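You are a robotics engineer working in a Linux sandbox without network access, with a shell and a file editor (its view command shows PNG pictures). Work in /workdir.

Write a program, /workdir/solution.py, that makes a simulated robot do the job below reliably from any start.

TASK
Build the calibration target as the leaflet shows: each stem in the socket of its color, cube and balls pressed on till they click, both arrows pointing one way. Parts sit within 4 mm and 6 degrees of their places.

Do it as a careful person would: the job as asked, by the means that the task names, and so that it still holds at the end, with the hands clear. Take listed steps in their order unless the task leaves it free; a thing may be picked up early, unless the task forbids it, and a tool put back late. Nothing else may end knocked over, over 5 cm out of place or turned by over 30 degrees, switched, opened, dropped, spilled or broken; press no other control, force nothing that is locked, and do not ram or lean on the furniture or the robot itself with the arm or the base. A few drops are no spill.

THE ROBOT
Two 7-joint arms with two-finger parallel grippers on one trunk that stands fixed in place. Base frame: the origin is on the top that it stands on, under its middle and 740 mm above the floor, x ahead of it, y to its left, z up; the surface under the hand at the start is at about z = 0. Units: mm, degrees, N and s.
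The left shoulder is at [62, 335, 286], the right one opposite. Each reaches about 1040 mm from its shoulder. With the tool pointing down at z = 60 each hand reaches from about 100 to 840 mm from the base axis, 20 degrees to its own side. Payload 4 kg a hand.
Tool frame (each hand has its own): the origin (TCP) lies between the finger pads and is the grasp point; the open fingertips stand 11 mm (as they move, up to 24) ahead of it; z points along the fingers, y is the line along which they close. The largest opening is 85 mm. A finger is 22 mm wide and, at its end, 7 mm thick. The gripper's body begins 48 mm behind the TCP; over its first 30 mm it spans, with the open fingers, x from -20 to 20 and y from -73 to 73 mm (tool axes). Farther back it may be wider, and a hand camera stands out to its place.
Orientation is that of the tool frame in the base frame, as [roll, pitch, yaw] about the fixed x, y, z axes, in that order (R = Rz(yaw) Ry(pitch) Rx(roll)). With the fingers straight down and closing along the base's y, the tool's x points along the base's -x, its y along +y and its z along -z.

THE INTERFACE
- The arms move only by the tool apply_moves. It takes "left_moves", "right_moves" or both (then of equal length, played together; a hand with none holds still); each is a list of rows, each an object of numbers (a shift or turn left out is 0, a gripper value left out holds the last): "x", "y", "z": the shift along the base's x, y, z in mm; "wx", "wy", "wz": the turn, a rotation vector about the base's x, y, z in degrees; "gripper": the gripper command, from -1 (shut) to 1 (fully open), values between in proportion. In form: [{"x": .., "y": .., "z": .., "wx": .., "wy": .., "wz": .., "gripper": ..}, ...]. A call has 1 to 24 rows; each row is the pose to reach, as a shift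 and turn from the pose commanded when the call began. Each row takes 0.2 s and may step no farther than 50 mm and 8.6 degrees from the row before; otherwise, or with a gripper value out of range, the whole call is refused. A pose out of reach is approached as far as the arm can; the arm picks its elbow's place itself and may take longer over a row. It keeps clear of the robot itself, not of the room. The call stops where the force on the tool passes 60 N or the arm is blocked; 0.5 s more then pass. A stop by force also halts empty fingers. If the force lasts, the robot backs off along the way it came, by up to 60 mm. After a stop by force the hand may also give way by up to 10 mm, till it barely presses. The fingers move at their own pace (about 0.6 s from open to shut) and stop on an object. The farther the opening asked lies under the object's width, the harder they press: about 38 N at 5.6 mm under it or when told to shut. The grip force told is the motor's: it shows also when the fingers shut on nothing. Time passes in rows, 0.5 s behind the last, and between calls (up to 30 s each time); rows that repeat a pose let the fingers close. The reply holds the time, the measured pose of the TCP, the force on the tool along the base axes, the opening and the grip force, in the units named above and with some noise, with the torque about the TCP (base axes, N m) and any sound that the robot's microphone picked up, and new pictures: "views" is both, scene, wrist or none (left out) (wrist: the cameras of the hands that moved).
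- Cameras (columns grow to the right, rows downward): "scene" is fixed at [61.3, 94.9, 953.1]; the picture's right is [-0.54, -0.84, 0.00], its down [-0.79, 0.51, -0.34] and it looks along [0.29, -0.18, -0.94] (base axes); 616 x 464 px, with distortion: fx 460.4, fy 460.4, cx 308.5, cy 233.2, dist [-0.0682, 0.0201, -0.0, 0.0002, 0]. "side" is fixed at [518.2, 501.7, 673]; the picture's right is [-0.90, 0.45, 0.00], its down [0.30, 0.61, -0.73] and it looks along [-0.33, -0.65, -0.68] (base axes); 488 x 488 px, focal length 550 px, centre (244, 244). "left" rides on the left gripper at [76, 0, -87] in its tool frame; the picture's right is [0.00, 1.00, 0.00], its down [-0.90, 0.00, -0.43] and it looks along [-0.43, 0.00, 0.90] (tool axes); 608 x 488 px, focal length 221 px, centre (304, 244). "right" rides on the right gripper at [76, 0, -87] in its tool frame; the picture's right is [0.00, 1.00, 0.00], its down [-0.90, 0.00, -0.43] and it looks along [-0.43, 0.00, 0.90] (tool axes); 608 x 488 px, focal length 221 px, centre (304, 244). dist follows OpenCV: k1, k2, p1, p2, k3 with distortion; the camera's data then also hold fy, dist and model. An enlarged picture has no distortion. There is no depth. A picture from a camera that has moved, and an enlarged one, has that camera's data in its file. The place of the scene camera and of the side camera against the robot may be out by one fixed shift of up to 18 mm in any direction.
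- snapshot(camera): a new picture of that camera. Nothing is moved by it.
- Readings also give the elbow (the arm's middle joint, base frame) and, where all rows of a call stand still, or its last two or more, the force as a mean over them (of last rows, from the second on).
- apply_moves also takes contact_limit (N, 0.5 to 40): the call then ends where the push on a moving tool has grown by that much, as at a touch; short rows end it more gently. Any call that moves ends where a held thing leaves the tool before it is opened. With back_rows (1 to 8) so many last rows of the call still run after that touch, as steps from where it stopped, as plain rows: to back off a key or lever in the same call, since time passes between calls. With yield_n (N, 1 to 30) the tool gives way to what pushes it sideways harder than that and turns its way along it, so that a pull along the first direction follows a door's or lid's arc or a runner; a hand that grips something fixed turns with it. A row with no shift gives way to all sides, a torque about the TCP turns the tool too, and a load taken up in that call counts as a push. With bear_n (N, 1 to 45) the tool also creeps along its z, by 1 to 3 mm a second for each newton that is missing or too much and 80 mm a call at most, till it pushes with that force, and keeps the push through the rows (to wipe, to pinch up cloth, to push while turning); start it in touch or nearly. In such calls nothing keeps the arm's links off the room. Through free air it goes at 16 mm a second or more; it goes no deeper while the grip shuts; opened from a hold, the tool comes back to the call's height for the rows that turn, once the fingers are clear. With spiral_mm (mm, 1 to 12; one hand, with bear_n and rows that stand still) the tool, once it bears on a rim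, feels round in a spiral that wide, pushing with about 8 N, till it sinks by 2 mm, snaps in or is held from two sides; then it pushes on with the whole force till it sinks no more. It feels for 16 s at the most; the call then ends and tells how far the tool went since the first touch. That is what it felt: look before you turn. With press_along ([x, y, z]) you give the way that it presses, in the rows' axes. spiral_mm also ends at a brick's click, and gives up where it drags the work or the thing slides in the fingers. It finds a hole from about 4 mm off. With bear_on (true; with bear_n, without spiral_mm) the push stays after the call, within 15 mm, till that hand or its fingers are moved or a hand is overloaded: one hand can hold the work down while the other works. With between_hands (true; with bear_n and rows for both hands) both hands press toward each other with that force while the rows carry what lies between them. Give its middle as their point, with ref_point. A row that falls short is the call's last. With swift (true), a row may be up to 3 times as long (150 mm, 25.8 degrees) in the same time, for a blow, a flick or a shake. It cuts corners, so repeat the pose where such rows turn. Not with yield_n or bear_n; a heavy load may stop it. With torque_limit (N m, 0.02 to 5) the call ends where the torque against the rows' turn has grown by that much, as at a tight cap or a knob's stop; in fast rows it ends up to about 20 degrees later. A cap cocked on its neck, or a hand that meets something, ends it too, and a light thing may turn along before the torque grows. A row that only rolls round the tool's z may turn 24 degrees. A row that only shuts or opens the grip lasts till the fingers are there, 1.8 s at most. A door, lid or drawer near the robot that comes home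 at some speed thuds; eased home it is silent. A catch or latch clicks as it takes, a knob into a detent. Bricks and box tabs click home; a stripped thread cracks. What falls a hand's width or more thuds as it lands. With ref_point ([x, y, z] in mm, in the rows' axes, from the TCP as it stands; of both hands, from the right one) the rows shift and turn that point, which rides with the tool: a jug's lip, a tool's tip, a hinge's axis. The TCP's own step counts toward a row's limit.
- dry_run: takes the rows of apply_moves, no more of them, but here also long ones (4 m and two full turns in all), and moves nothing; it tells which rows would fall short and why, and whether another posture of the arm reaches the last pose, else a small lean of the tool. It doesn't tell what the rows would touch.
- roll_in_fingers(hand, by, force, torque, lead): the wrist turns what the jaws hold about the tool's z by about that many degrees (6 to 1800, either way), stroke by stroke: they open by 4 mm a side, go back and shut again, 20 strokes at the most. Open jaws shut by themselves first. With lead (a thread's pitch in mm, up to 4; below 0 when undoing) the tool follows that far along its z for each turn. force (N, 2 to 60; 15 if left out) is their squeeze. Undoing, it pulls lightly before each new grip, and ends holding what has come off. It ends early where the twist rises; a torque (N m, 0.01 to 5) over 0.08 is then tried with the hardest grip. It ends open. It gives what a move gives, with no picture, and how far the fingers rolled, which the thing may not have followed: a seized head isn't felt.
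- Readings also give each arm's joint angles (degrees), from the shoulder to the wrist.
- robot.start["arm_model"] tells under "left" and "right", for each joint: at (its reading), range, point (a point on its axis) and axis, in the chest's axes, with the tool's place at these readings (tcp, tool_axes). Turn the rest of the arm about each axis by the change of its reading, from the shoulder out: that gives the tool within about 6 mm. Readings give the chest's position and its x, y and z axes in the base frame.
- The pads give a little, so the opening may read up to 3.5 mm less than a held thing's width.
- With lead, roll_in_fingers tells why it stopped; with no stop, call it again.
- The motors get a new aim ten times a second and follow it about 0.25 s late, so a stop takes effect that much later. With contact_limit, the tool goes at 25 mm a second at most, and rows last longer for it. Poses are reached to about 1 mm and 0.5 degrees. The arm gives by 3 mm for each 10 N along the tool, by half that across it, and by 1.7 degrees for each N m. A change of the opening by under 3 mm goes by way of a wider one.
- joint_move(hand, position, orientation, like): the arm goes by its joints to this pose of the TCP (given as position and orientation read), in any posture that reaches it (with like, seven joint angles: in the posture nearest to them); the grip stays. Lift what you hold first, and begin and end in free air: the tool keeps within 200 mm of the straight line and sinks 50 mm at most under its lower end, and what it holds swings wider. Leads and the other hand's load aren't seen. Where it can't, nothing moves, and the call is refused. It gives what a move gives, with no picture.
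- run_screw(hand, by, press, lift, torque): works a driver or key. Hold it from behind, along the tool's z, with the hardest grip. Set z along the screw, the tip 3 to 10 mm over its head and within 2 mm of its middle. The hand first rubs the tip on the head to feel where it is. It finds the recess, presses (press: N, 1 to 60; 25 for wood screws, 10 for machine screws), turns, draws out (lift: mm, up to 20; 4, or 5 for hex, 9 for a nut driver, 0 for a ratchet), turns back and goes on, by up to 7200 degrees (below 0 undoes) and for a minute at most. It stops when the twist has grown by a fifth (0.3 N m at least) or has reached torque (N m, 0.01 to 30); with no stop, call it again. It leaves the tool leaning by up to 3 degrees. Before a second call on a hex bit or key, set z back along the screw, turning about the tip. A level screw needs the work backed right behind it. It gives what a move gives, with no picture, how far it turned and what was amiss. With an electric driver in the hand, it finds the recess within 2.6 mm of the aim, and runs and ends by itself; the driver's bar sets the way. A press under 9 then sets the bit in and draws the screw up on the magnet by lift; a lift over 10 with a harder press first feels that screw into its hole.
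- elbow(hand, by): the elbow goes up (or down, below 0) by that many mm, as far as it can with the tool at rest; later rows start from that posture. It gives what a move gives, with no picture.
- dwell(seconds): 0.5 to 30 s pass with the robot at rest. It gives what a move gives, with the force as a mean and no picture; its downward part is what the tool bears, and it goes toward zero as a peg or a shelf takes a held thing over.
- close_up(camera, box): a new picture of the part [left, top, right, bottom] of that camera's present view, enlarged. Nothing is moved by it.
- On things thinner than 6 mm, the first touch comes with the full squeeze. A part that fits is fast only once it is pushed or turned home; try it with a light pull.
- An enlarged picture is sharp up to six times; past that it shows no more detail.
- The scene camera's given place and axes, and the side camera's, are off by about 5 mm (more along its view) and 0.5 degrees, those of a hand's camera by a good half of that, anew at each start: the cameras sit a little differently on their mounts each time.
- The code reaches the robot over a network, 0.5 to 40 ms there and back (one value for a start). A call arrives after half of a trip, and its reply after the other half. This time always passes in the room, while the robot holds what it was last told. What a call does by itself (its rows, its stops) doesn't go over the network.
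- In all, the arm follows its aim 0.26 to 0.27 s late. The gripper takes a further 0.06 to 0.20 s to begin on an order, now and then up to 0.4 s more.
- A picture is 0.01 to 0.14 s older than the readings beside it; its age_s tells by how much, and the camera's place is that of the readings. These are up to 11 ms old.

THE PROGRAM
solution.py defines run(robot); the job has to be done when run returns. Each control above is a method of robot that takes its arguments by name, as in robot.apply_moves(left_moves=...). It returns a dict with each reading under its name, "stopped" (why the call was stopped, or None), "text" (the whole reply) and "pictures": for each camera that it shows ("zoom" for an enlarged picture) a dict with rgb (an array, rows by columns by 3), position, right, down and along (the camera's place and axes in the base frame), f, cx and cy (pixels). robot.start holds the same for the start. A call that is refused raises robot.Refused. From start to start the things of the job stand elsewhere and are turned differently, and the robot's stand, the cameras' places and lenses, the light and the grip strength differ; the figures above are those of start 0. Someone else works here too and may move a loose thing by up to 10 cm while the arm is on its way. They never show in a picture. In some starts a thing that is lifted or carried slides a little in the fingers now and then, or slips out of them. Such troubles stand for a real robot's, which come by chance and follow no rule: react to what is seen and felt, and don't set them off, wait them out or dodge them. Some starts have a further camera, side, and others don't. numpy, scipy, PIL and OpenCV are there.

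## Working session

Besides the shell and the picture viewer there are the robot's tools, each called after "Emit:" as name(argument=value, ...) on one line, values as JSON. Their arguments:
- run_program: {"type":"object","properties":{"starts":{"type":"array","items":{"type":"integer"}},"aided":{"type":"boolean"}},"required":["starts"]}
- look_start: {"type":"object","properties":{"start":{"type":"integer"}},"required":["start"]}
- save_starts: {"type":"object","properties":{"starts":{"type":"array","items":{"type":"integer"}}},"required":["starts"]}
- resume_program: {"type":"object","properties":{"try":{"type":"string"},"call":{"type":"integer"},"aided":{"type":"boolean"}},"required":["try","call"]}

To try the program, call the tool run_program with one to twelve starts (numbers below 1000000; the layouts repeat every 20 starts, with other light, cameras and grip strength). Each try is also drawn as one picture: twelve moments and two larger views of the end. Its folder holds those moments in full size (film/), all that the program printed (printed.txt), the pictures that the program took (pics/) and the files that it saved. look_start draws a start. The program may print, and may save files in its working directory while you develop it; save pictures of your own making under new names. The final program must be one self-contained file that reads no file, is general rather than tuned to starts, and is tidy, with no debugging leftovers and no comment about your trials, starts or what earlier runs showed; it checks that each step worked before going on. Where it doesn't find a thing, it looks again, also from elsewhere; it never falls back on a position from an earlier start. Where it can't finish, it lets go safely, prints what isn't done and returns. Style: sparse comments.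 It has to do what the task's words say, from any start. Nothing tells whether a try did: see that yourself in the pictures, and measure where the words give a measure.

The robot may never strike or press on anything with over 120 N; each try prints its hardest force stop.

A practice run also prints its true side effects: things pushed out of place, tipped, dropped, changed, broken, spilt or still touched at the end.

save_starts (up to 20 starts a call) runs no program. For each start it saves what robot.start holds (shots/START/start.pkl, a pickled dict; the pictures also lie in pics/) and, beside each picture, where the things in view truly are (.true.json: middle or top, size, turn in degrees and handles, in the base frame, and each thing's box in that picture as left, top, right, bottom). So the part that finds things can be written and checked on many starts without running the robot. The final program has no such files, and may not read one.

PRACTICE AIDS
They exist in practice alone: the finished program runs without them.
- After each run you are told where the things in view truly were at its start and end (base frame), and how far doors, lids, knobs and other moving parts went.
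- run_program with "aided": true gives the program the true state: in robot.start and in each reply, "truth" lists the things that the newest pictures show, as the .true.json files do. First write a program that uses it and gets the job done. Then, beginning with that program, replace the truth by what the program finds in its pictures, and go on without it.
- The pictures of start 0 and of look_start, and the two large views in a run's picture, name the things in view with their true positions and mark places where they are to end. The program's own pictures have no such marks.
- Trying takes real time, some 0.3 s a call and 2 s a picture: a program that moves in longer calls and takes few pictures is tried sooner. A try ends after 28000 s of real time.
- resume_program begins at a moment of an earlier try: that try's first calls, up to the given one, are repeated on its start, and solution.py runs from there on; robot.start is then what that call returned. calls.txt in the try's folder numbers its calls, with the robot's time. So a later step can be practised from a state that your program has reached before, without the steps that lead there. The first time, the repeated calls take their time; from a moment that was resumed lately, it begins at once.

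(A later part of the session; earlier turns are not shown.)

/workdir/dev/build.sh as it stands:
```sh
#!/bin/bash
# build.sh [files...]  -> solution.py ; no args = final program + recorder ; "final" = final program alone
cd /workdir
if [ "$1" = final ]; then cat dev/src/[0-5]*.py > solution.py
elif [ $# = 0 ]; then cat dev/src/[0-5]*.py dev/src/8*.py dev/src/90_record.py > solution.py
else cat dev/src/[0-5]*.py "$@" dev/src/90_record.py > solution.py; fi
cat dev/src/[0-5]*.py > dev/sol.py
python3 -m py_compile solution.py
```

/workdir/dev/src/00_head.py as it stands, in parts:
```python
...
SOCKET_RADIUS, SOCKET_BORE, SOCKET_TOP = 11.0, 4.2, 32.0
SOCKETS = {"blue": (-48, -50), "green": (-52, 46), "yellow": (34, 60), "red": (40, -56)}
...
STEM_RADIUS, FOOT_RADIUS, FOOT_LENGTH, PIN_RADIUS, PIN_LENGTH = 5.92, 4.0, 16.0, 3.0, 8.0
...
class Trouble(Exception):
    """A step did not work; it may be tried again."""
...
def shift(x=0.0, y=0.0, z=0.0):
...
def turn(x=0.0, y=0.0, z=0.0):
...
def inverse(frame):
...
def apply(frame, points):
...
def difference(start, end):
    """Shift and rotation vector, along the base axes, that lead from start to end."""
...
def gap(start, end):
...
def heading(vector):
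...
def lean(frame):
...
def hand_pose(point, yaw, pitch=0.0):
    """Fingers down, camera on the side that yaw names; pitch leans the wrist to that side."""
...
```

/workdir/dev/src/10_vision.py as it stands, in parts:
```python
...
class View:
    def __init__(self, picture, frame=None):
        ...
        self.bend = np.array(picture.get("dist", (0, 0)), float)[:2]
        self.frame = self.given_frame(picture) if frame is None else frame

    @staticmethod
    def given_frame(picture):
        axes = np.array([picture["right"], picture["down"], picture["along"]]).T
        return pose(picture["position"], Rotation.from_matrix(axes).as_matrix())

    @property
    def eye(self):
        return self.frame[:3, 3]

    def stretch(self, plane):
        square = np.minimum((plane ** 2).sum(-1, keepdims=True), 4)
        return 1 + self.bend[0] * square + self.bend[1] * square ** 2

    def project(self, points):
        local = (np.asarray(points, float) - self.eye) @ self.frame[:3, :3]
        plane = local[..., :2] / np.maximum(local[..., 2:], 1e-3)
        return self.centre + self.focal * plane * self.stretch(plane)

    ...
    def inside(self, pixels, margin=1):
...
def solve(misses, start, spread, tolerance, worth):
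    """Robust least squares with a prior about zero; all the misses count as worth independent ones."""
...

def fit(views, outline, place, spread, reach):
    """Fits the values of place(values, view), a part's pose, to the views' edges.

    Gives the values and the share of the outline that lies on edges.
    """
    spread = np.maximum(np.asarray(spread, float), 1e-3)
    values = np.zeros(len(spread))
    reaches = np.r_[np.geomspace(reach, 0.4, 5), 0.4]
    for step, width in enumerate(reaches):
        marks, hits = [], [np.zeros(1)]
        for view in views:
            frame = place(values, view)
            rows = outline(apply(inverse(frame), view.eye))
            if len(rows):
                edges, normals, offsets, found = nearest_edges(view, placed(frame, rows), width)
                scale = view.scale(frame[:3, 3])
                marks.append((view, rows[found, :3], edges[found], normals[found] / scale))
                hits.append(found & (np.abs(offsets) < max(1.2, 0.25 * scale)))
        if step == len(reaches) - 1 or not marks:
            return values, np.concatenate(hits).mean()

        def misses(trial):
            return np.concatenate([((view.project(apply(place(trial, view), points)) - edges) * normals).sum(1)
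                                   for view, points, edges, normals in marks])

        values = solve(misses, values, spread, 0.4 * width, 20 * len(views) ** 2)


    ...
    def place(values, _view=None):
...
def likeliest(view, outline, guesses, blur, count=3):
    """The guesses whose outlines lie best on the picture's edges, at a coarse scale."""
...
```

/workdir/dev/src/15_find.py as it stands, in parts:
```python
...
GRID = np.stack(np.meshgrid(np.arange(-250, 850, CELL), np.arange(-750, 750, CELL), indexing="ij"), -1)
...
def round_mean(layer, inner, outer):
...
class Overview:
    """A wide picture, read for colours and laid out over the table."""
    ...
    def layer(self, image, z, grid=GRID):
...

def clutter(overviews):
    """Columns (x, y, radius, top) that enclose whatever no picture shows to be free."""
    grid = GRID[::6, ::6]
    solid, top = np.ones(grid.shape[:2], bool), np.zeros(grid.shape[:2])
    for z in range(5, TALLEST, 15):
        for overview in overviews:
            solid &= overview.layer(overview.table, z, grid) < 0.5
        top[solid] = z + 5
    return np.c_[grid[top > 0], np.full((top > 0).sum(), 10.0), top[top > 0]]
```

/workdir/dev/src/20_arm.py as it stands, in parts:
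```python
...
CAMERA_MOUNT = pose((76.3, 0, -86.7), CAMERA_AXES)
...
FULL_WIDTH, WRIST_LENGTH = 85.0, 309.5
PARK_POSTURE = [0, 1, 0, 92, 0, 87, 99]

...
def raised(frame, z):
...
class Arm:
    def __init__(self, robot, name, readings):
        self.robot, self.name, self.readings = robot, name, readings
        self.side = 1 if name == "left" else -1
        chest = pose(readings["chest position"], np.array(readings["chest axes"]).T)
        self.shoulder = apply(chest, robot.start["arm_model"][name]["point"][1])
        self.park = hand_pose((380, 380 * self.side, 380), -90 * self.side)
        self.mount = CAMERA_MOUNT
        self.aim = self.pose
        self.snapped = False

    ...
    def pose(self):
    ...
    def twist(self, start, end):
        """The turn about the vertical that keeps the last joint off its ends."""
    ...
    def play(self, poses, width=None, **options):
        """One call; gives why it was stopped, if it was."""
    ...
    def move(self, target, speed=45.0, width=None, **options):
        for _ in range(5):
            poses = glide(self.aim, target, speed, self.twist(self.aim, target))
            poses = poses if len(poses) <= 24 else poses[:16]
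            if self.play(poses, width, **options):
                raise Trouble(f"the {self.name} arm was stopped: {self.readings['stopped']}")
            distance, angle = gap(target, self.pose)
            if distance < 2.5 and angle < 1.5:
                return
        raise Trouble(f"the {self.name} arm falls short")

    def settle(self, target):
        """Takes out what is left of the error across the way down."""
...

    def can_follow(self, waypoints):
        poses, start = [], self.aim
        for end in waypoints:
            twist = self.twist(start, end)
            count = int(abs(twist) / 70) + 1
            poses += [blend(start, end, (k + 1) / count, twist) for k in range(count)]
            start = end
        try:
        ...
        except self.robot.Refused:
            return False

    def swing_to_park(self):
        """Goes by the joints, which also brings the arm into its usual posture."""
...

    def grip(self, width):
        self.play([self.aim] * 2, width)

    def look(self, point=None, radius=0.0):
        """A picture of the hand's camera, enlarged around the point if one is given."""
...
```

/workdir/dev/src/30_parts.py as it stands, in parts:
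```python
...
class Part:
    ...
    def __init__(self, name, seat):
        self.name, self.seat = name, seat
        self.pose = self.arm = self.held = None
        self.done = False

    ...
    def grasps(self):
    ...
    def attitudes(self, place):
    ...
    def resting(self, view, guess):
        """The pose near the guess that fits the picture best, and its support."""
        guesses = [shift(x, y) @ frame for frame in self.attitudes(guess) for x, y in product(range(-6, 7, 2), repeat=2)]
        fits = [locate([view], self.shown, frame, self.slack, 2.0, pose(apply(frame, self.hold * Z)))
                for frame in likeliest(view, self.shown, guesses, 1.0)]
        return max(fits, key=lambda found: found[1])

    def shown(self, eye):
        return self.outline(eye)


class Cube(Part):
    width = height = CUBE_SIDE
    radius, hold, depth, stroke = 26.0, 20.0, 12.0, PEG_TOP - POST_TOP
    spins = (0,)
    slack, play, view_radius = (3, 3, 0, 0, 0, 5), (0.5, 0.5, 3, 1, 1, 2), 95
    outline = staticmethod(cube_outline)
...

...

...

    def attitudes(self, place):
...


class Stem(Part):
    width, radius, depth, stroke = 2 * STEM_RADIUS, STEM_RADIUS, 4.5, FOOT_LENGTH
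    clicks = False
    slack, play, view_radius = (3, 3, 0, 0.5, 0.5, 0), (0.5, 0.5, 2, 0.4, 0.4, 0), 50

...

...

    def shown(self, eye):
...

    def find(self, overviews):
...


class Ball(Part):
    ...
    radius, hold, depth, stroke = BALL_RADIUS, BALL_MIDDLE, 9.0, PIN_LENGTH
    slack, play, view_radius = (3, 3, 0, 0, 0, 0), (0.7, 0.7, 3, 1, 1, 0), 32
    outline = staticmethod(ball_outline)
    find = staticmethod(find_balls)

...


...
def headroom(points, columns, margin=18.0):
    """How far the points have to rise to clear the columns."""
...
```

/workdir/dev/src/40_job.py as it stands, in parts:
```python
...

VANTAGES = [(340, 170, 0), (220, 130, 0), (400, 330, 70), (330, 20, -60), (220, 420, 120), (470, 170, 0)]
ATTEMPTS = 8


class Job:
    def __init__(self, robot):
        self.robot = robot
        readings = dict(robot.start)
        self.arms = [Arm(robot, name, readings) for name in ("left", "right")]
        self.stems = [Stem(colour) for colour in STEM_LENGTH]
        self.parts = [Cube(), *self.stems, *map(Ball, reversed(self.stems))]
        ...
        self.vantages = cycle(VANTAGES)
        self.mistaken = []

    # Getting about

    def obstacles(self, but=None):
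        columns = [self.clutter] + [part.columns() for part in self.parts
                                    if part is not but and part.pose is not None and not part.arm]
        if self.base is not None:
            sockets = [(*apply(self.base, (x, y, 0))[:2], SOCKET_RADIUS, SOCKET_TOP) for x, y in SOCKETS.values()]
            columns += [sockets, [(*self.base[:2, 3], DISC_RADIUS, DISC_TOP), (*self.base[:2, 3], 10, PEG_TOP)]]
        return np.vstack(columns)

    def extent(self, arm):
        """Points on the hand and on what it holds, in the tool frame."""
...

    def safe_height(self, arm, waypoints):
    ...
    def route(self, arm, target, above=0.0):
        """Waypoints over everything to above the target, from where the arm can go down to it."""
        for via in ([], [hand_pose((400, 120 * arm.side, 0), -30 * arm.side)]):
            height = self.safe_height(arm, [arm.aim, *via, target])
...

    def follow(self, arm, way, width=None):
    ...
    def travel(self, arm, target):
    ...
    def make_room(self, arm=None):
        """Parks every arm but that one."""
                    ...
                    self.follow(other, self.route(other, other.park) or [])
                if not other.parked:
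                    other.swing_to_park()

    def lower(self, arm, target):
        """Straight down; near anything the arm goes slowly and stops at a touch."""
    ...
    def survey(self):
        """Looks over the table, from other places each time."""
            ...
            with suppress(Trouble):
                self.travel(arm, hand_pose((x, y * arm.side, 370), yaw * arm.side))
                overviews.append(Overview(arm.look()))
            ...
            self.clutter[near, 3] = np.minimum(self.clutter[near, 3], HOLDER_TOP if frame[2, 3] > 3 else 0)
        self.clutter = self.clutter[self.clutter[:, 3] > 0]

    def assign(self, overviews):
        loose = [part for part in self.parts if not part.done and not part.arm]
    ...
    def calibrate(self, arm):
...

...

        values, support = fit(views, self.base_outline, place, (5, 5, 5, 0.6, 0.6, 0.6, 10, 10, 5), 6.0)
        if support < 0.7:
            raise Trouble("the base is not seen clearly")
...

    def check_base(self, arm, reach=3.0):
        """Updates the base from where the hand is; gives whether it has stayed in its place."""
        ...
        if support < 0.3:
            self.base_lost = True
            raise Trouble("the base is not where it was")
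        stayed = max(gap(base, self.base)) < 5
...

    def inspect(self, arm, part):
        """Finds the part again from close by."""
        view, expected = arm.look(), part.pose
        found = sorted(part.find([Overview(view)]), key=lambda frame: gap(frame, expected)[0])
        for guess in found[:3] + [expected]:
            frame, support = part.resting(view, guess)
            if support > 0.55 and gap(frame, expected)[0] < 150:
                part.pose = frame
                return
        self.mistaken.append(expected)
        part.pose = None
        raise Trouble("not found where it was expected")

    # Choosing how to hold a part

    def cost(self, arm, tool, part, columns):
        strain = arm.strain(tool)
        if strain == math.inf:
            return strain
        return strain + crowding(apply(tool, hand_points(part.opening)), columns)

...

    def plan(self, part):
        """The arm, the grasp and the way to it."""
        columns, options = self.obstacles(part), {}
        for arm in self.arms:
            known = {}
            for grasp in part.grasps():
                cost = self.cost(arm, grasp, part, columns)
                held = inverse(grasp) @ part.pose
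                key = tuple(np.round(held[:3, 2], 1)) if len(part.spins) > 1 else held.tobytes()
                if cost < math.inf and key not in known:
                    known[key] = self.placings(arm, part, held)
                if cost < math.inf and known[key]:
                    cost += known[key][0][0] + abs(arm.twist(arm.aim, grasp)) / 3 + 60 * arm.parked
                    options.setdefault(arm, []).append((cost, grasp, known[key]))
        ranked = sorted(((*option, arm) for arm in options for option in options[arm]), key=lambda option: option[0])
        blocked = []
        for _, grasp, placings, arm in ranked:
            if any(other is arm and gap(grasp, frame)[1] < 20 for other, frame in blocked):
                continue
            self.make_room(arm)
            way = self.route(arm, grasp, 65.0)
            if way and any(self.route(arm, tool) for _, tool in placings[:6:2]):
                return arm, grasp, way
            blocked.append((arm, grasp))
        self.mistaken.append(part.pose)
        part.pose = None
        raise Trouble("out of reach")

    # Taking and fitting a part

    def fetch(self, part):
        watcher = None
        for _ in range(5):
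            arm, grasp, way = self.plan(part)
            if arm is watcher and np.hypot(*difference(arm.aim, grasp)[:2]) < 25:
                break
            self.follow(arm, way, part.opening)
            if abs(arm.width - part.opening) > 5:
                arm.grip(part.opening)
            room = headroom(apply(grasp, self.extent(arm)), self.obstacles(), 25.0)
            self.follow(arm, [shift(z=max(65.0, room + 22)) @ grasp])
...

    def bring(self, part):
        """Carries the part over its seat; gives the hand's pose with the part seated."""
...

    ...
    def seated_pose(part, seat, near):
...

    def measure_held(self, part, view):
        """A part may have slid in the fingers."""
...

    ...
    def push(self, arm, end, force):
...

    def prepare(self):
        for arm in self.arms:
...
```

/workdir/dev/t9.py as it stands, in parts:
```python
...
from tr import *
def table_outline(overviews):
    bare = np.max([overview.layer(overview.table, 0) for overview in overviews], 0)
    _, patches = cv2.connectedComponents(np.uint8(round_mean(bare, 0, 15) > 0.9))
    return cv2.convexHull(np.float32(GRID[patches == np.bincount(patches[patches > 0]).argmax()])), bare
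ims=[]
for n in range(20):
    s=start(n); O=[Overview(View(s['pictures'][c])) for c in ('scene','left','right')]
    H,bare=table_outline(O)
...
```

View /workdir/dev/m.png

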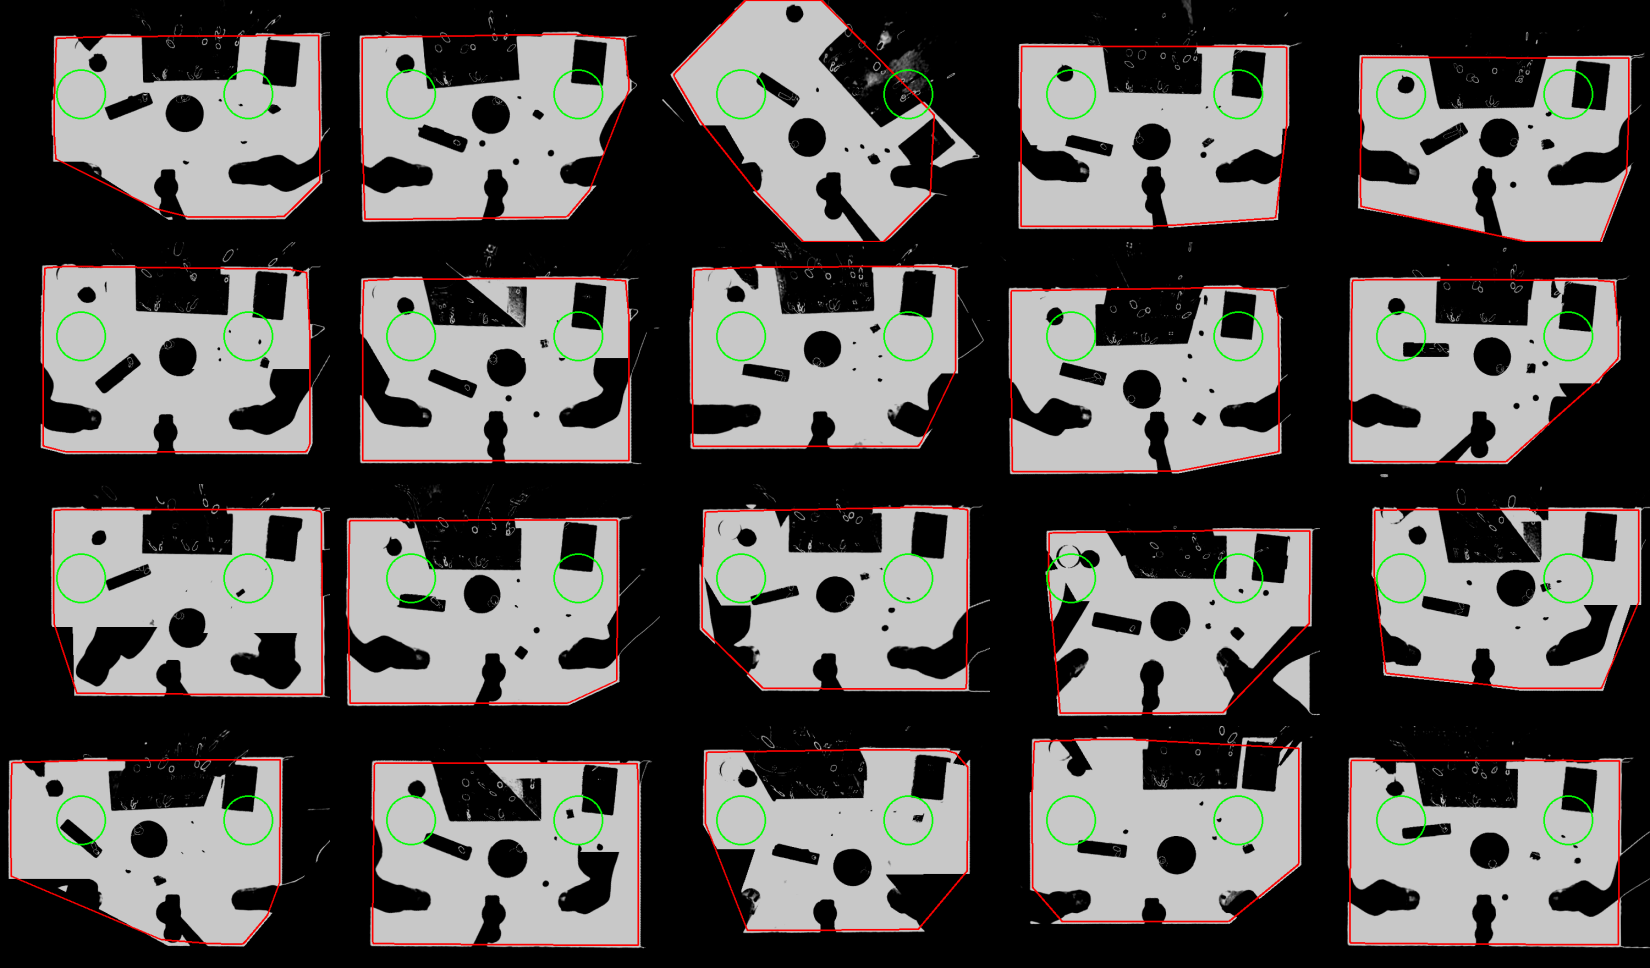

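```bash
cd /workdir/dev; cp -r src src_011; python3 - <<'E'
import re
def sub(f,a,b):
    s=open(f).read(); assert s.count(a)==1,(f,a,s.count(a)); open(f,'w').write(s.replace(a,b))
f='src/10_vision.py'
sub(f,'def fit(views, outline, place, spread, reach):','def fit(views, outline, place, spread, reach, start=0.0):')
sub(f,'    values = np.zeros(len(spread))\n','    values = np.zeros(len(spread)) + start\n')
s=open(f).read().rstrip()+'''


def search(view, outline, guesses, spread, radius, step, middle=0 * Z):
    """The pose within the radius of any guess that fits the picture best, and its support."""
    offsets = np.arange(-radius, radius + 0.1, step)
    guesses = [shift(x, y) @ guess for guess in guesses for x, y in product(offsets, repeat=2)]
    fits = [locate([view], outline, guess, spread, step, pose(apply(guess, middle)))
            for guess in likeliest(view, outline, guesses, step / 2)]
    return max(fits, key=lambda found: found[1])


'''
open(f,'w').write(s)
f='src/15_find.py'
sub(f,'def clutter(overviews):','''def table_outline(overviews):
    bare = np.max([overview.layer(overview.table, 0) for overview in overviews], 0)
    _, patches = cv2.connectedComponents(np.uint8(round_mean(bare, 0, 15) > 0.9))
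    return cv2.convexHull(np.float32(GRID[patches == np.bincount(patches[patches > 0], minlength=1).argmax()]))


def clutter(overviews):''')
f='src/20_arm.py'
sub(f,'PARK_POSTURE = [0, 1, 0, 92, 0, 87, 99]','PARK_POSTURE = [-8, 7, 0, 86, 0, 87, 99]')
sub(f,'def __init__(self, robot, name, readings):','def __init__(self, robot, name, readings, over_table):')
sub(f,'self.park = hand_pose((380, 380 * self.side, 380), -90 * self.side)','self.park = over_table(hand_pose((420, 380 * self.side, 380), -90 * self.side))')
sub(f,'''                return
        raise Trouble(f"the {self.name} arm falls short")''','''                return
            if "out of reach" in self.readings["text"] and max(gap(poses[-1], self.pose)) > 4:
                break
        raise Trouble(f"the {self.name} arm falls short")''')
sub(f,'''    def grip(self, width):''','''    @property
    def wound_up(self):
        return max(np.abs(self.readings[f"{self.name}_joint angles"][:5:2])) > 115

    def grip(self, width):''')
f='src/30_parts.py'
sub(f,'''        guesses = [shift(x, y) @ frame for frame in self.attitudes(guess) for x, y in product(range(-6, 7, 2), repeat=2)]
        fits = [locate([view], self.shown, frame, self.slack, 2.0, pose(apply(frame, self.hold * Z)))
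                for frame in likeliest(view, self.shown, guesses, 1.0)]
        return max(fits, key=lambda found: found[1])
''','''        return search(view, self.shown, self.attitudes(guess), self.slack, 6, 2, self.hold * Z)
''')
sub(f,'''        self.pose = self.arm = self.held = None
''','''        self.pose = self.home = self.arm = self.held = None
        self.failed_grasps = []
''')
sub(f,'''    def shown(self, eye):
        return self.outline(eye)

''','''    def shown(self, eye):
        return self.outline(eye)

    def close_up(self, arm, frame):
        return arm.look(apply(frame, 0.6 * self.height * Z), max(self.view_radius, 0.45 * self.height))

''')
sub(f,'(0.5, 0.5, 3, 1, 1, 2), 95','(0.5, 0.5, 3, 1, 1, 2), 40')
sub(f,'(0.5, 0.5, 2, 0.4, 0.4, 0), 50','(0.5, 0.5, 2, 0.4, 0.4, 0), 35')
sub(f,'(0.7, 0.7, 3, 1, 1, 0), 32','(0.7, 0.7, 3, 1, 1, 0), 28')
sub(f,'''    spins = (0,)
''','''    spins, seat_view = (0,), 95
''')
sub(f,'''    clicks = False
''','''    clicks, seat_view = False, 50
''')
sub(f,'''    outline = staticmethod(ball_outline)''','''    seat_view = 32
    outline = staticmethod(ball_outline)''')

f='src/40_job.py'
sub(f,'VANTAGES = [(340, 170, 0), (220, 130, 0), (400, 330, 70), (330, 20, -60), (220, 420, 120), (470, 170, 0)]\nATTEMPTS = 8',
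 'VANTAGES = [(390, 170, 0), (300, 70, -20), (420, 330, 50), (350, 20, -70), (260, 60, 50), (480, 170, 0)]\nFEELERS = [(0, 0), (0, 0), (1.2, 0), (-1.2, 0), (0, 1.2), (0, -1.2)]\nATTEMPTS = 8')
sub(f,'''        self.arms = [Arm(robot, name, readings) for name in ("left", "right")]
''','''        self.table = table_outline([Overview(View(readings["pictures"][name])) for name in ("scene", "left", "right")])
        self.arms = [Arm(robot, name, readings, self.over_table) for name in ("left", "right")]
''')
sub(f,'''    # Getting about

''','''    # Getting about

    def over_table(self, tool):
        """Draws a pose toward the trunk until the hand is clear of any wall at the table's edge."""
        for share in np.arange(1, 0.7, -0.02):
            point = share * tool[:2, 3]
            if cv2.pointPolygonTest(self.table, point.tolist(), True) > 105:
                break
        return pose((*point, tool[2, 3]), tool[:3, :3])

''')
sub(f,'[hand_pose((400, 120 * arm.side, 0), -30 * arm.side)]','[self.over_table(hand_pose((400, 120 * arm.side, 0), -30 * arm.side))]')
sub(f,'''                if not other.parked:
                    other.swing_to_park()''','''                if not other.parked or other.wound_up:
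                    other.swing_to_park()''')
sub(f,'self.travel(arm, hand_pose((x, y * arm.side, 370), yaw * arm.side))','self.travel(arm, self.over_table(hand_pose((x, y * arm.side, 370), yaw * arm.side)))')
sub(f,'''        values, support = fit(views, self.base_outline, place, (5, 5, 5, 0.6, 0.6, 0.6, 10, 10, 5), 6.0)
        if support < 0.7:''','''        def misses(values):
            return np.ravel([view.project(apply(place(values, view), corners)) - view.project(apply(frame, corners))
                             for view, frame in zip(views, seen)])

        corners = np.c_[list(SOCKETS.values()), [SOCKET_TOP] * 4]
        seen = [search(view, self.base_outline, [self.base], (5, 5, 5, 0, 0, 3), 18, 3)[0] for view in views]
        spread = np.array([5, 5, 5, 0.6, 0.6, 0.6, 10, 10, 5])
        values, support = fit(views, self.base_outline, place, spread, 2.0, solve(misses, 0 * spread, spread, 1e3, 1))
        if support < 0.7:''')
sub(f,'''            self.base_lost = True
''','''            self.survey_due = True
''')
sub(f,'''        self.mistaken = []
''','''        self.mistaken = []
        self.survey_due = True
''')
sub(f,'''        self.clutter = self.clutter[self.clutter[:, 3] > 0]
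''','''        self.clutter = self.clutter[self.clutter[:, 3] > 0]
        self.survey_due = False
''')
s=open(f).read()
a=s.index('    def inspect(self, arm, part):'); b=s.index('    # Choosing how to hold')
s=s[:a]+'''    def inspect(self, arm, part):
        """Finds the part again from close by."""
        view, expected = arm.look(), part.pose
        found = sorted(part.find([Overview(view)]), key=lambda frame: gap(frame, expected)[0])
        for guess in sorted(found[:3] + [expected], key=lambda frame: gap(frame, expected)[0] > 25):
            frame, support = part.resting(view, guess)
            if support > 0.45 and gap(frame, expected)[0] < 150:
                frame, support = part.resting(part.close_up(arm, frame), frame)
            if support > 0.55 and gap(frame, expected)[0] < 150:
                part.pose = frame
                if gap(frame, expected)[0] < 25:
                    return
                self.survey_due = True
                raise Trouble("it has been moved")
        self.mistaken.append(expected)
        part.pose = None
        raise Trouble("not found where it was expected")

'''+s[b:]
a=s.index('    def plan(self, part):'); b=s.index('    def bring(self, part):')
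s=s[:a]+'''    def plan(self, part):
        """The arm, the grasp and the way to it."""
        columns, options = self.obstacles(part), []
        for arm in self.arms:
            known = {}
            for grasp in part.grasps():
                cost = self.cost(arm, grasp, part, columns)
                held = inverse(grasp) @ part.pose
                key = tuple(np.round(held[:3, 2], 1)) if len(part.spins) > 1 else held.tobytes()
                if cost < math.inf and key not in known:
                    known[key] = self.placings(arm, part, held)
                if cost < math.inf and known[key]:
                    cost += known[key][0][0] + max(abs(arm.twist(arm.aim, grasp)), gap(arm.aim, grasp)[1]) / 3
                    cost += 60 * arm.parked + 2000 * alike(arm, grasp, part.failed_grasps)
                    options.append((cost, arm, grasp, known[key]))
        blocked = []
        for _, arm, grasp, placings in sorted(options, key=lambda option: option[0]):
            if not alike(arm, grasp, blocked):
                self.make_room(arm)
                way = self.route(arm, grasp, 65.0)
                if way and any(self.route(arm, tool) for _, tool in placings[:6:2]):
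                    return arm, grasp, way
                blocked.append((arm, grasp))
        self.mistaken.append(part.pose)
        part.pose = None
        raise Trouble("out of reach")

    # Taking and fitting a part

    def approach(self, part):
        """Brings an open hand round the part, once a look from above it has confirmed the plan."""
        watched = []
        for _ in range(5):
            arm, grasp, way = self.plan(part)
            try:
                if alike(arm, grasp, watched[-1:]) or len(watched) > 2 and arm is watched[-1][0]:
                    self.follow(arm, [] if alike(arm, grasp, watched[-1:]) else way)
                    self.lower(arm, grasp)
                    arm.settle(grasp)
                    return arm
                self.follow(arm, way, part.opening)
                if abs(arm.width - part.opening) > 5:
                    arm.grip(part.opening)
                room = headroom(apply(grasp, self.extent(arm)), self.obstacles(), 25.0)
                self.follow(arm, [shift(z=max(65.0, room + 22)) @ grasp])
            except Trouble:
                part.failed_grasps.append((arm, grasp))
                raise
            self.inspect(arm, part)
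            watched.append((arm, grasp))
        raise Trouble("no grasp suits it")

    def fetch(self, part):
        arm = self.approach(part)
        arm.grip(0)
        if not -4 < arm.width - part.width < 2.5:
            raise Trouble(f"the fingers closed to {arm.width:.0f} mm")
        frame, support = part.resting(part.close_up(arm, part.pose), part.pose)
        if support < 0.4 or gap(frame, part.pose)[0] > 4:
            raise Trouble("it does not lie right between the fingers")
        part.arm, part.held, part.home = arm, inverse(arm.pose) @ frame, frame
        arm.move(shift(z=25) @ arm.aim, 10.0)

'''+s[b:]
a=s.index('    def measure_held(self, part, view):'); b=s.index('    def prepare(self):')
s=s[:a]+'''    def measure_held(self, part, view, touched):
        """A part may have slid down in the fingers; after a touch its height is known instead."""
        tool = part.arm.pose
        guess = tool @ part.held
        pads = pose(apply(guess, part.hold * Z)) @ turn(z=heading(tool[:3, 1]) - 90)
        spread = (1.0, 0.4, 0.3, 0.3, 0.5, 0.4) if touched else (0.2, 0.4, 0.8, 0.3, 0.5, 0.4)
        slides = np.arange(-6, 6.1, 1.5)[:, None] * X if touched else np.arange(-18, 6.1, 1.5)[:, None] * Z
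        guesses = [pads @ pose(slide) @ turn(y=pitch) @ inverse(pads) @ guess
                   for pitch, slide in product(np.arange(-15, 15.1, 1.5), slides)]
        fits = [locate([view], part.outline, frame, spread, 1.5, pads)
                for frame in [guess] + likeliest(view, part.outline, guesses, 0.8, 4)]
        frame, support = max(fits, key=lambda found: found[1] + 0.08 * (found is fits[0]))
        part.held = inverse(tool) @ frame
        return support

    def align(self, part, tool, touched=False):
        """Sees the part and its seat in one picture."""
        arm, seat = part.arm, self.base @ part.seat
        self.lower(arm, shift(z=part.stroke + (10 if touched else 24)) @ tool)
        top = apply(arm.pose @ part.held, part.height * Z)
        view = arm.look((apply(seat, part.stroke * Z) + top) / 2, max(part.seat_view, 0.4 * part.height))
        self.measure_held(part, view, touched)
        if isinstance(part, Ball):
            stem = part.stem
            frame, support = locate([view], stem.shown, self.base @ stem.seat, (1, 1, 0, 0.6, 0.6, 0), 2.5)
            seat = pose(apply(frame, (stem.height - PIN_LENGTH) * Z))
        else:
            frame, support = locate([view], self.base_outline, self.base, (1, 1, 0, 0, 0, 0.3))
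            seat = frame @ part.seat
        return self.seated_pose(part, seat, tool)

    def press(self, part, tool):
        """Gives whether the part went home. It is pushed hard only once it is well inside."""
        arm = part.arm
        arm.snapped = False
        for force, depth in ((9, part.stroke + 10), (20, 14), (35, 22)):
            arm.push(depth, force)
            left = arm.pose[2, 3] - tool[2, 3]
            if arm.snapped or not part.clicks and left < 2.5:
                return True
            if left > part.stroke - 4.5:
                break
        return left < 1.5

    def mount(self, part):
        arm = part.arm
        tool = self.align(part, self.bring(part))
        for feeler in FEELERS:
            above = pose((*apply(turn(z=heading(tool[:3, 1]) - 90), (*feeler, 0))[:2], part.stroke + 3.5)) @ tool
            arm.move(above, 5.0, contact_limit=7)
            arm.settle(above)
            if self.press(part, tool):
                return
            self.check_hold(part)
            short = arm.pose[2, 3] - tool[2, 3] - part.stroke + 0.5
            if short > -4:
                part.held = inverse(tool) @ shift(z=-short) @ tool @ part.held
            tool = self.align(part, shift(z=max(short, 0)) @ tool, True)
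        self.put_back(part)
        raise Trouble("it does not go in")

    def check_hold(self, part):
        if part.arm.width < part.width - 5:
            part.arm = part.pose = None
            raise Trouble("it slipped out of the fingers")

    def release(self, part):
        arm = part.arm
        part.pose = arm.pose @ part.held
        arm.play([shift(z=1.5) @ arm.aim] * 2)
        arm.grip(part.opening)
        part.arm = None
        arm.move(shift(z=60) @ arm.pose, 20.0)

    def put_back(self, part):
        arm = part.arm
        above = shift(z=part.stroke + 4) @ part.home @ inverse(part.held)
        self.travel(arm, shift(z=25) @ above)
        self.lower(arm, above)
        arm.settle(above)
        arm.push(part.stroke + 12, 6)
        self.release(part)
        part.pose = part.home

    def seated(self, arm, part):
        """Whether the part is seen on its seat; in doubt the hand looks from other sides."""
        bearing = heading(self.base[:3, 3] - arm.shoulder)
        for wind in (None, 0, 80, -80):
            with suppress(Trouble):
                if wind is not None:
                    top = apply(self.base @ part.seat, part.height * Z)
                    self.travel(arm, hand_pose((*top[:2], 215), bearing + wind) @ shift(x=-30))
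                    self.check_base(arm)
                seat = self.base @ part.seat
                frame, support = locate([part.close_up(arm, seat)], part.shown, seat, part.play, 2.5)
                if support > 0.55 and max(gap(seat, frame)) < 3.5:
                    return True
        return False

    def recover(self, part):
        """Frees the hands after a step has failed."""
        for arm in self.arms:
            if not arm.parked:
                arm.grip(0 if arm is part.arm else part.opening)
                with suppress(Trouble):
                    if arm is part.arm:
                        self.check_hold(part)
                with suppress(Trouble):
                    arm.move(raised(arm.aim, self.safe_height(arm, [arm.aim, arm.aim])), 20.0)

    def fit_part(self, part):
        for _ in range(ATTEMPTS):
            try:
                if part.pose is None or self.survey_due:
                    self.survey()
                if part.pose is None:
                    raise Trouble("not seen")
                if not part.arm:
                    self.fetch(part)
                arm = part.arm
                self.mount(part)
                self.release(part)
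                if not self.seated(arm, part):
                    part.pose = None
                    raise Trouble("not seen on its seat")
                part.pose, part.done = self.base @ part.seat, True
                print(f"{part.name}: in place")
                return True
            except Trouble as trouble:
                print(f"{part.name}: {trouble}")
                self.recover(part)
        if part.arm:
            with suppress(Trouble):
                self.put_back(part)
        return False

'''+s[b:]
s=s.replace('''class Job:
''','''def alike(arm, grasp, others):
    """Whether any of the other pairs of arm and grasp is about the same."""
    return any(arm is other and gap(grasp, frame)[0] < 25 and gap(grasp, frame)[1] < 20 for other, frame in others)


class Job:
''')
open(f,'w').write(s)
sub('src/20_arm.py','''    def can_follow(self, waypoints):''','''    def push(self, depth, force):
        """Slowly down until the push has grown by that force."""
        drops = np.linspace(0, depth, min(24, int(depth / 1.5) + 1) + 1)[1:]
        self.play([shift(z=-drop) @ self.aim for drop in drops], contact_limit=force)

    def can_follow(self, waypoints):''')
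E
cat > src/80_debug.py <<'E'


# ---- dev only
import builtins as _bi
np.set_printoptions(precision=1, suppress=True, linewidth=200)
_NOW = [0.0]
_LOG = open('log.txt', 'w')
def _log(*a): _bi.print('  [%.0f]' % _NOW[0], *a, file=_LOG, flush=True)
def print(*a):
    _bi.print('[%.0f]' % _NOW[0], *a, file=_LOG, flush=True)
    if not str(a[0]).endswith('in place'): _bi.print(*a)
def _p(T): return 'None' if T is None else '(%.1f %.1f %.1f y%.1f l%.1f)' % (*T[:3, 3], heading(T[:3, 0]), lean(T) if lean(T) < 115 else 180 - lean(T))
def _wrap(cls, name, after):
    f = getattr(cls, name)
    def g(*a, **k):
        r = f(*a, **k); after(r, *a, **k); return r
    setattr(cls, name, g)
def _take(r, arm, reply):
    _NOW[0] = reply['time']
    extra = [l for l in reply['text'].split('\n') if l and not l.startswith(('time', 'left_', 'right_', 'chest', 'left joints', 'right joints', 'stops so far'))]
    extra = [e[:110] if 'changed by as much' not in e else 'TOUCH' for e in extra]
    if extra or reply['stopped']: _log(arm.name, _p(arm.pose), 'F', np.array(reply[arm.name + '_wrist_force']), 'w', arm.width, reply['stopped'] if not extra else extra)
_wrap(Arm, 'take', _take)
_wrap(Arm, 'swing_to_park', lambda r, a: _log('swing', a.name, _p(a.pose), np.round(a.readings[a.name + '_joint angles'])))
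_wrap(Job, 'survey', lambda r, j: _log('survey base', _p(j.base), *[p.name[:3] + _p(p.pose).replace('.0', '') for p in j.parts if not p.done]))
_wrap(Job, 'calibrate', lambda r, j, a: _log('calib', a.name, difference(CAMERA_MOUNT, a.mount), _p(j.base), _SUP[-1]))
_wrap(Job, 'plan', lambda r, j, p: _log('plan', p.name, r[0].name, _p(r[1]), 'height %.0f' % r[2][-1][2, 3], 'via' * (len(r[2]) > 2)))
_wrap(Job, 'inspect', lambda r, j, a, p: _log('inspect', _p(p.pose), 'sup', _SUP[-6:], 'TRUE', _true(p, p.pose)))
_wrap(Job, 'fetch', lambda r, j, p: _log('fetched', difference(p.pose, p.home), 'sup', _SUP[-3:], 'w', p.arm.width, 'TRUE', _true(p, p.home)))
_wrap(Job, 'check_base', lambda r, j, *a: _log('base', _p(j.base), r, 'sup', _SUP[-1:]))
_wrap(Job, 'align', lambda r, j, p, t, *a: _log('align', _p(r), 'change', difference(t, r), 'sup', _SUP[-1:]))
_wrap(Job, 'press', lambda r, j, p, t: _log('press', r, difference(t, p.arm.pose)))
_wrap(Job, 'seated', lambda r, j, a, p: _log('seated', r, _SUP[-1], difference(j.base @ p.seat, _LAST[0])))
_SUP = []
_LAST = [None]
_fit = fit
def fit(*a, **k):
    r = _fit(*a, **k); _SUP.append(round(float(r[1]), 2)); return r
_locate = locate
def locate(*a, **k):
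    r = _locate(*a, **k); _LAST[0] = r[0]; return r
_TRUTH = []
def _true(part, T):
    c = apply(T, part.height / 2 * Z)
    name = 'marker ball' if isinstance(part, Ball) else 'code cube' if isinstance(part, Cube) else part.name
    t = min((t for t in _TRUTH if t['name'] == name), key=lambda t: np.linalg.norm(c - t['centre']), default=None)
    return None if t is None else (np.array(t['centre']) - c, t['tilt'])
_mh = Job.measure_held
def _measure(j, part, view, *a):
    old = part.held.copy(); n = len(_SUP); r = _mh(j, part, view, *a); tool = part.arm.pose
    t = _true(part, tool @ old); c = part.height / 2 * Z
    _log('held moved', apply(part.held, c) - apply(old, c), difference(old, part.held)[3:], 'sup', _SUP[n:], 'TRUE', t and (t[0] @ tool[:3, :3], t[1]))
    return r
Job.measure_held = _measure
E
./build.sh; tail -5 src/15_find.py; head -3 src/15_find.py
```

```text
            solid &= overview.layer(overview.table, z, grid) < 0.5
        top[solid] = z + 5
    return np.c_[grid[top > 0], np.full((top > 0).sum(), 10.0), top[top > 0]]


# ---------------------------------------------------------------- finding things on the table

CELL, TALLEST = 2.5, 270
```

Emit:
run_program(starts=[2,3], aided=true)

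```text
start 2: the program ran to its end; ended at 345 s after 315 calls; force stops 0; side effects: none; picture: runs/012_start2/film.png
truly, at the start (base frame, mm): target base middle [230.0, 87.0, 23.0], turned 149.0 degrees; green stem middle [483.0, 280.0, 58.0], turned -124.0 degrees; red stem middle [455.0, 238.0, 38.0], turned -124.0 degrees; blue stem middle [428.0, 197.0, 68.0], turned -124.0 degrees; yellow stem middle [400.0, 155.0, 48.0], turned -124.0 degrees; marker ball middle [439.0, 41.0, 16.0], turned -92.0 degrees; marker ball middle [175.0, -265.0, 16.0], turned 19.0 degrees; marker ball middle [177.0, -87.0, 16.0], turned 123.0 degrees; marker ball middle [191.0, -156.0, 16.0], turned -116.0 degrees; code cube middle [137.0, -208.0, 20.0], turned -149.0 degrees; stem holder middle [442.0, 218.0, 11.0], turned -124.0 degrees; leaflet middle [493.0, -169.0, 133.0], turned -138.0 degrees; pen pot middle [781.0, 138.0, 49.0], turned -135.0 degrees
truly, at the end (base frame, mm): target base middle [230.0, 87.0, 23.0], turned 149.0 degrees; green stem middle [164.0, 67.0, 68.0], turned -126.0 degrees; red stem middle [299.0, 93.0, 48.0], turned -123.0 degrees; blue stem middle [248.0, 21.0, 78.0], turned -127.0 degrees; yellow stem middle [196.0, 148.0, 58.0], turned -124.0 degrees; marker ball middle [164.0, 67.0, 128.0], turned -92.0 degrees; marker ball middle [248.0, 21.0, 148.0], turned 17.0 degrees; marker ball middle [196.0, 148.0, 108.0], turned 122.0 degrees; marker ball middle [299.0, 93.0, 88.0], turned -114.0 degrees; code cube middle [230.0, 87.0, 54.0], turned 149.0 degrees; leaflet middle [493.0, -169.0, 133.0], turned -138.0 degrees; stem holder middle [442.0, 218.0, 11.0], turned -124.0 degrees; notebook middle [202.0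, -442.0, 7.0], turned -141.0 degrees
cube: the left arm was stopped: stopped in row 7 (left hand): the arm was blocked (arm near the robot's body); the commanded pose is now the measured one
The target is built.
real seconds 266

start 3: the program ran to its end; ended at 407 s after 358 calls; force stops 0; side effects: none; picture: runs/012_start3/film.png
truly, at the start (base frame, mm): target base middle [202.0, 10.0, 23.0], turned 102.0 degrees; green stem middle [200.0, 360.0, 58.0], turned -103.0 degrees; red stem middle [188.0, 311.0, 38.0], turned -103.0 degrees; blue stem middle [177.0, 263.0, 68.0], turned -103.0 degrees; yellow stem middle [165.0, 214.0, 48.0], turned -103.0 degrees; marker ball middle [136.0, -224.0, 16.0], turned 71.0 degrees; marker ball middle [357.0, -235.0, 16.0], turned -32.0 degrees; marker ball middle [348.0, -34.0, 16.0], turned -33.0 degrees; marker ball middle [359.0, -291.0, 16.0], turned -77.0 degrees; code cube middle [199.0, -237.0, 20.0], turned -141.0 degrees; leaflet middle [511.0, -6.0, 133.0], turned -91.0 degrees; notebook middle [505.0, -420.0, 7.0], turned -96.0 degrees; pen pot middle [505.0, 400.0, 49.0], turned -90.0 degrees; stem holder middle [183.0, 287.0, 11.0], turned -103.0 degrees
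truly, at the end (base frame, mm): target base middle [202.0, 10.0, 23.0], turned 102.0 degrees; green stem middle [141.0, 44.0, 68.0], turned -106.0 degrees; red stem middle [252.0, -37.0, 48.0], turned -92.0 degrees; blue stem middle [165.0, -49.0, 78.0], turned -110.0 degrees; yellow stem middle [222.0, 75.0, 58.0], turned -105.0 degrees; marker ball middle [252.0, -37.0, 88.0], turned 67.0 degrees; marker ball middle [141.0, 44.0, 128.0], turned -36.0 degrees; marker ball middle [222.0, 75.0, 108.0], turned -15.0 degrees; marker ball middle [165.0, -49.0, 148.0], turned -74.0 degrees; code cube middle [202.0, 10.0, 54.0], turned 102.0 degrees; pen pot middle [505.0, 400.0, 49.0], turned -90.0 degrees; notebook middle [505.0, -420.0, 7.0], turned -96.0 degrees; stem holder middle [183.0, 287.0, 11.0], turned -103.0 degrees
cube: it has been moved
The target is built.
real seconds 305
```

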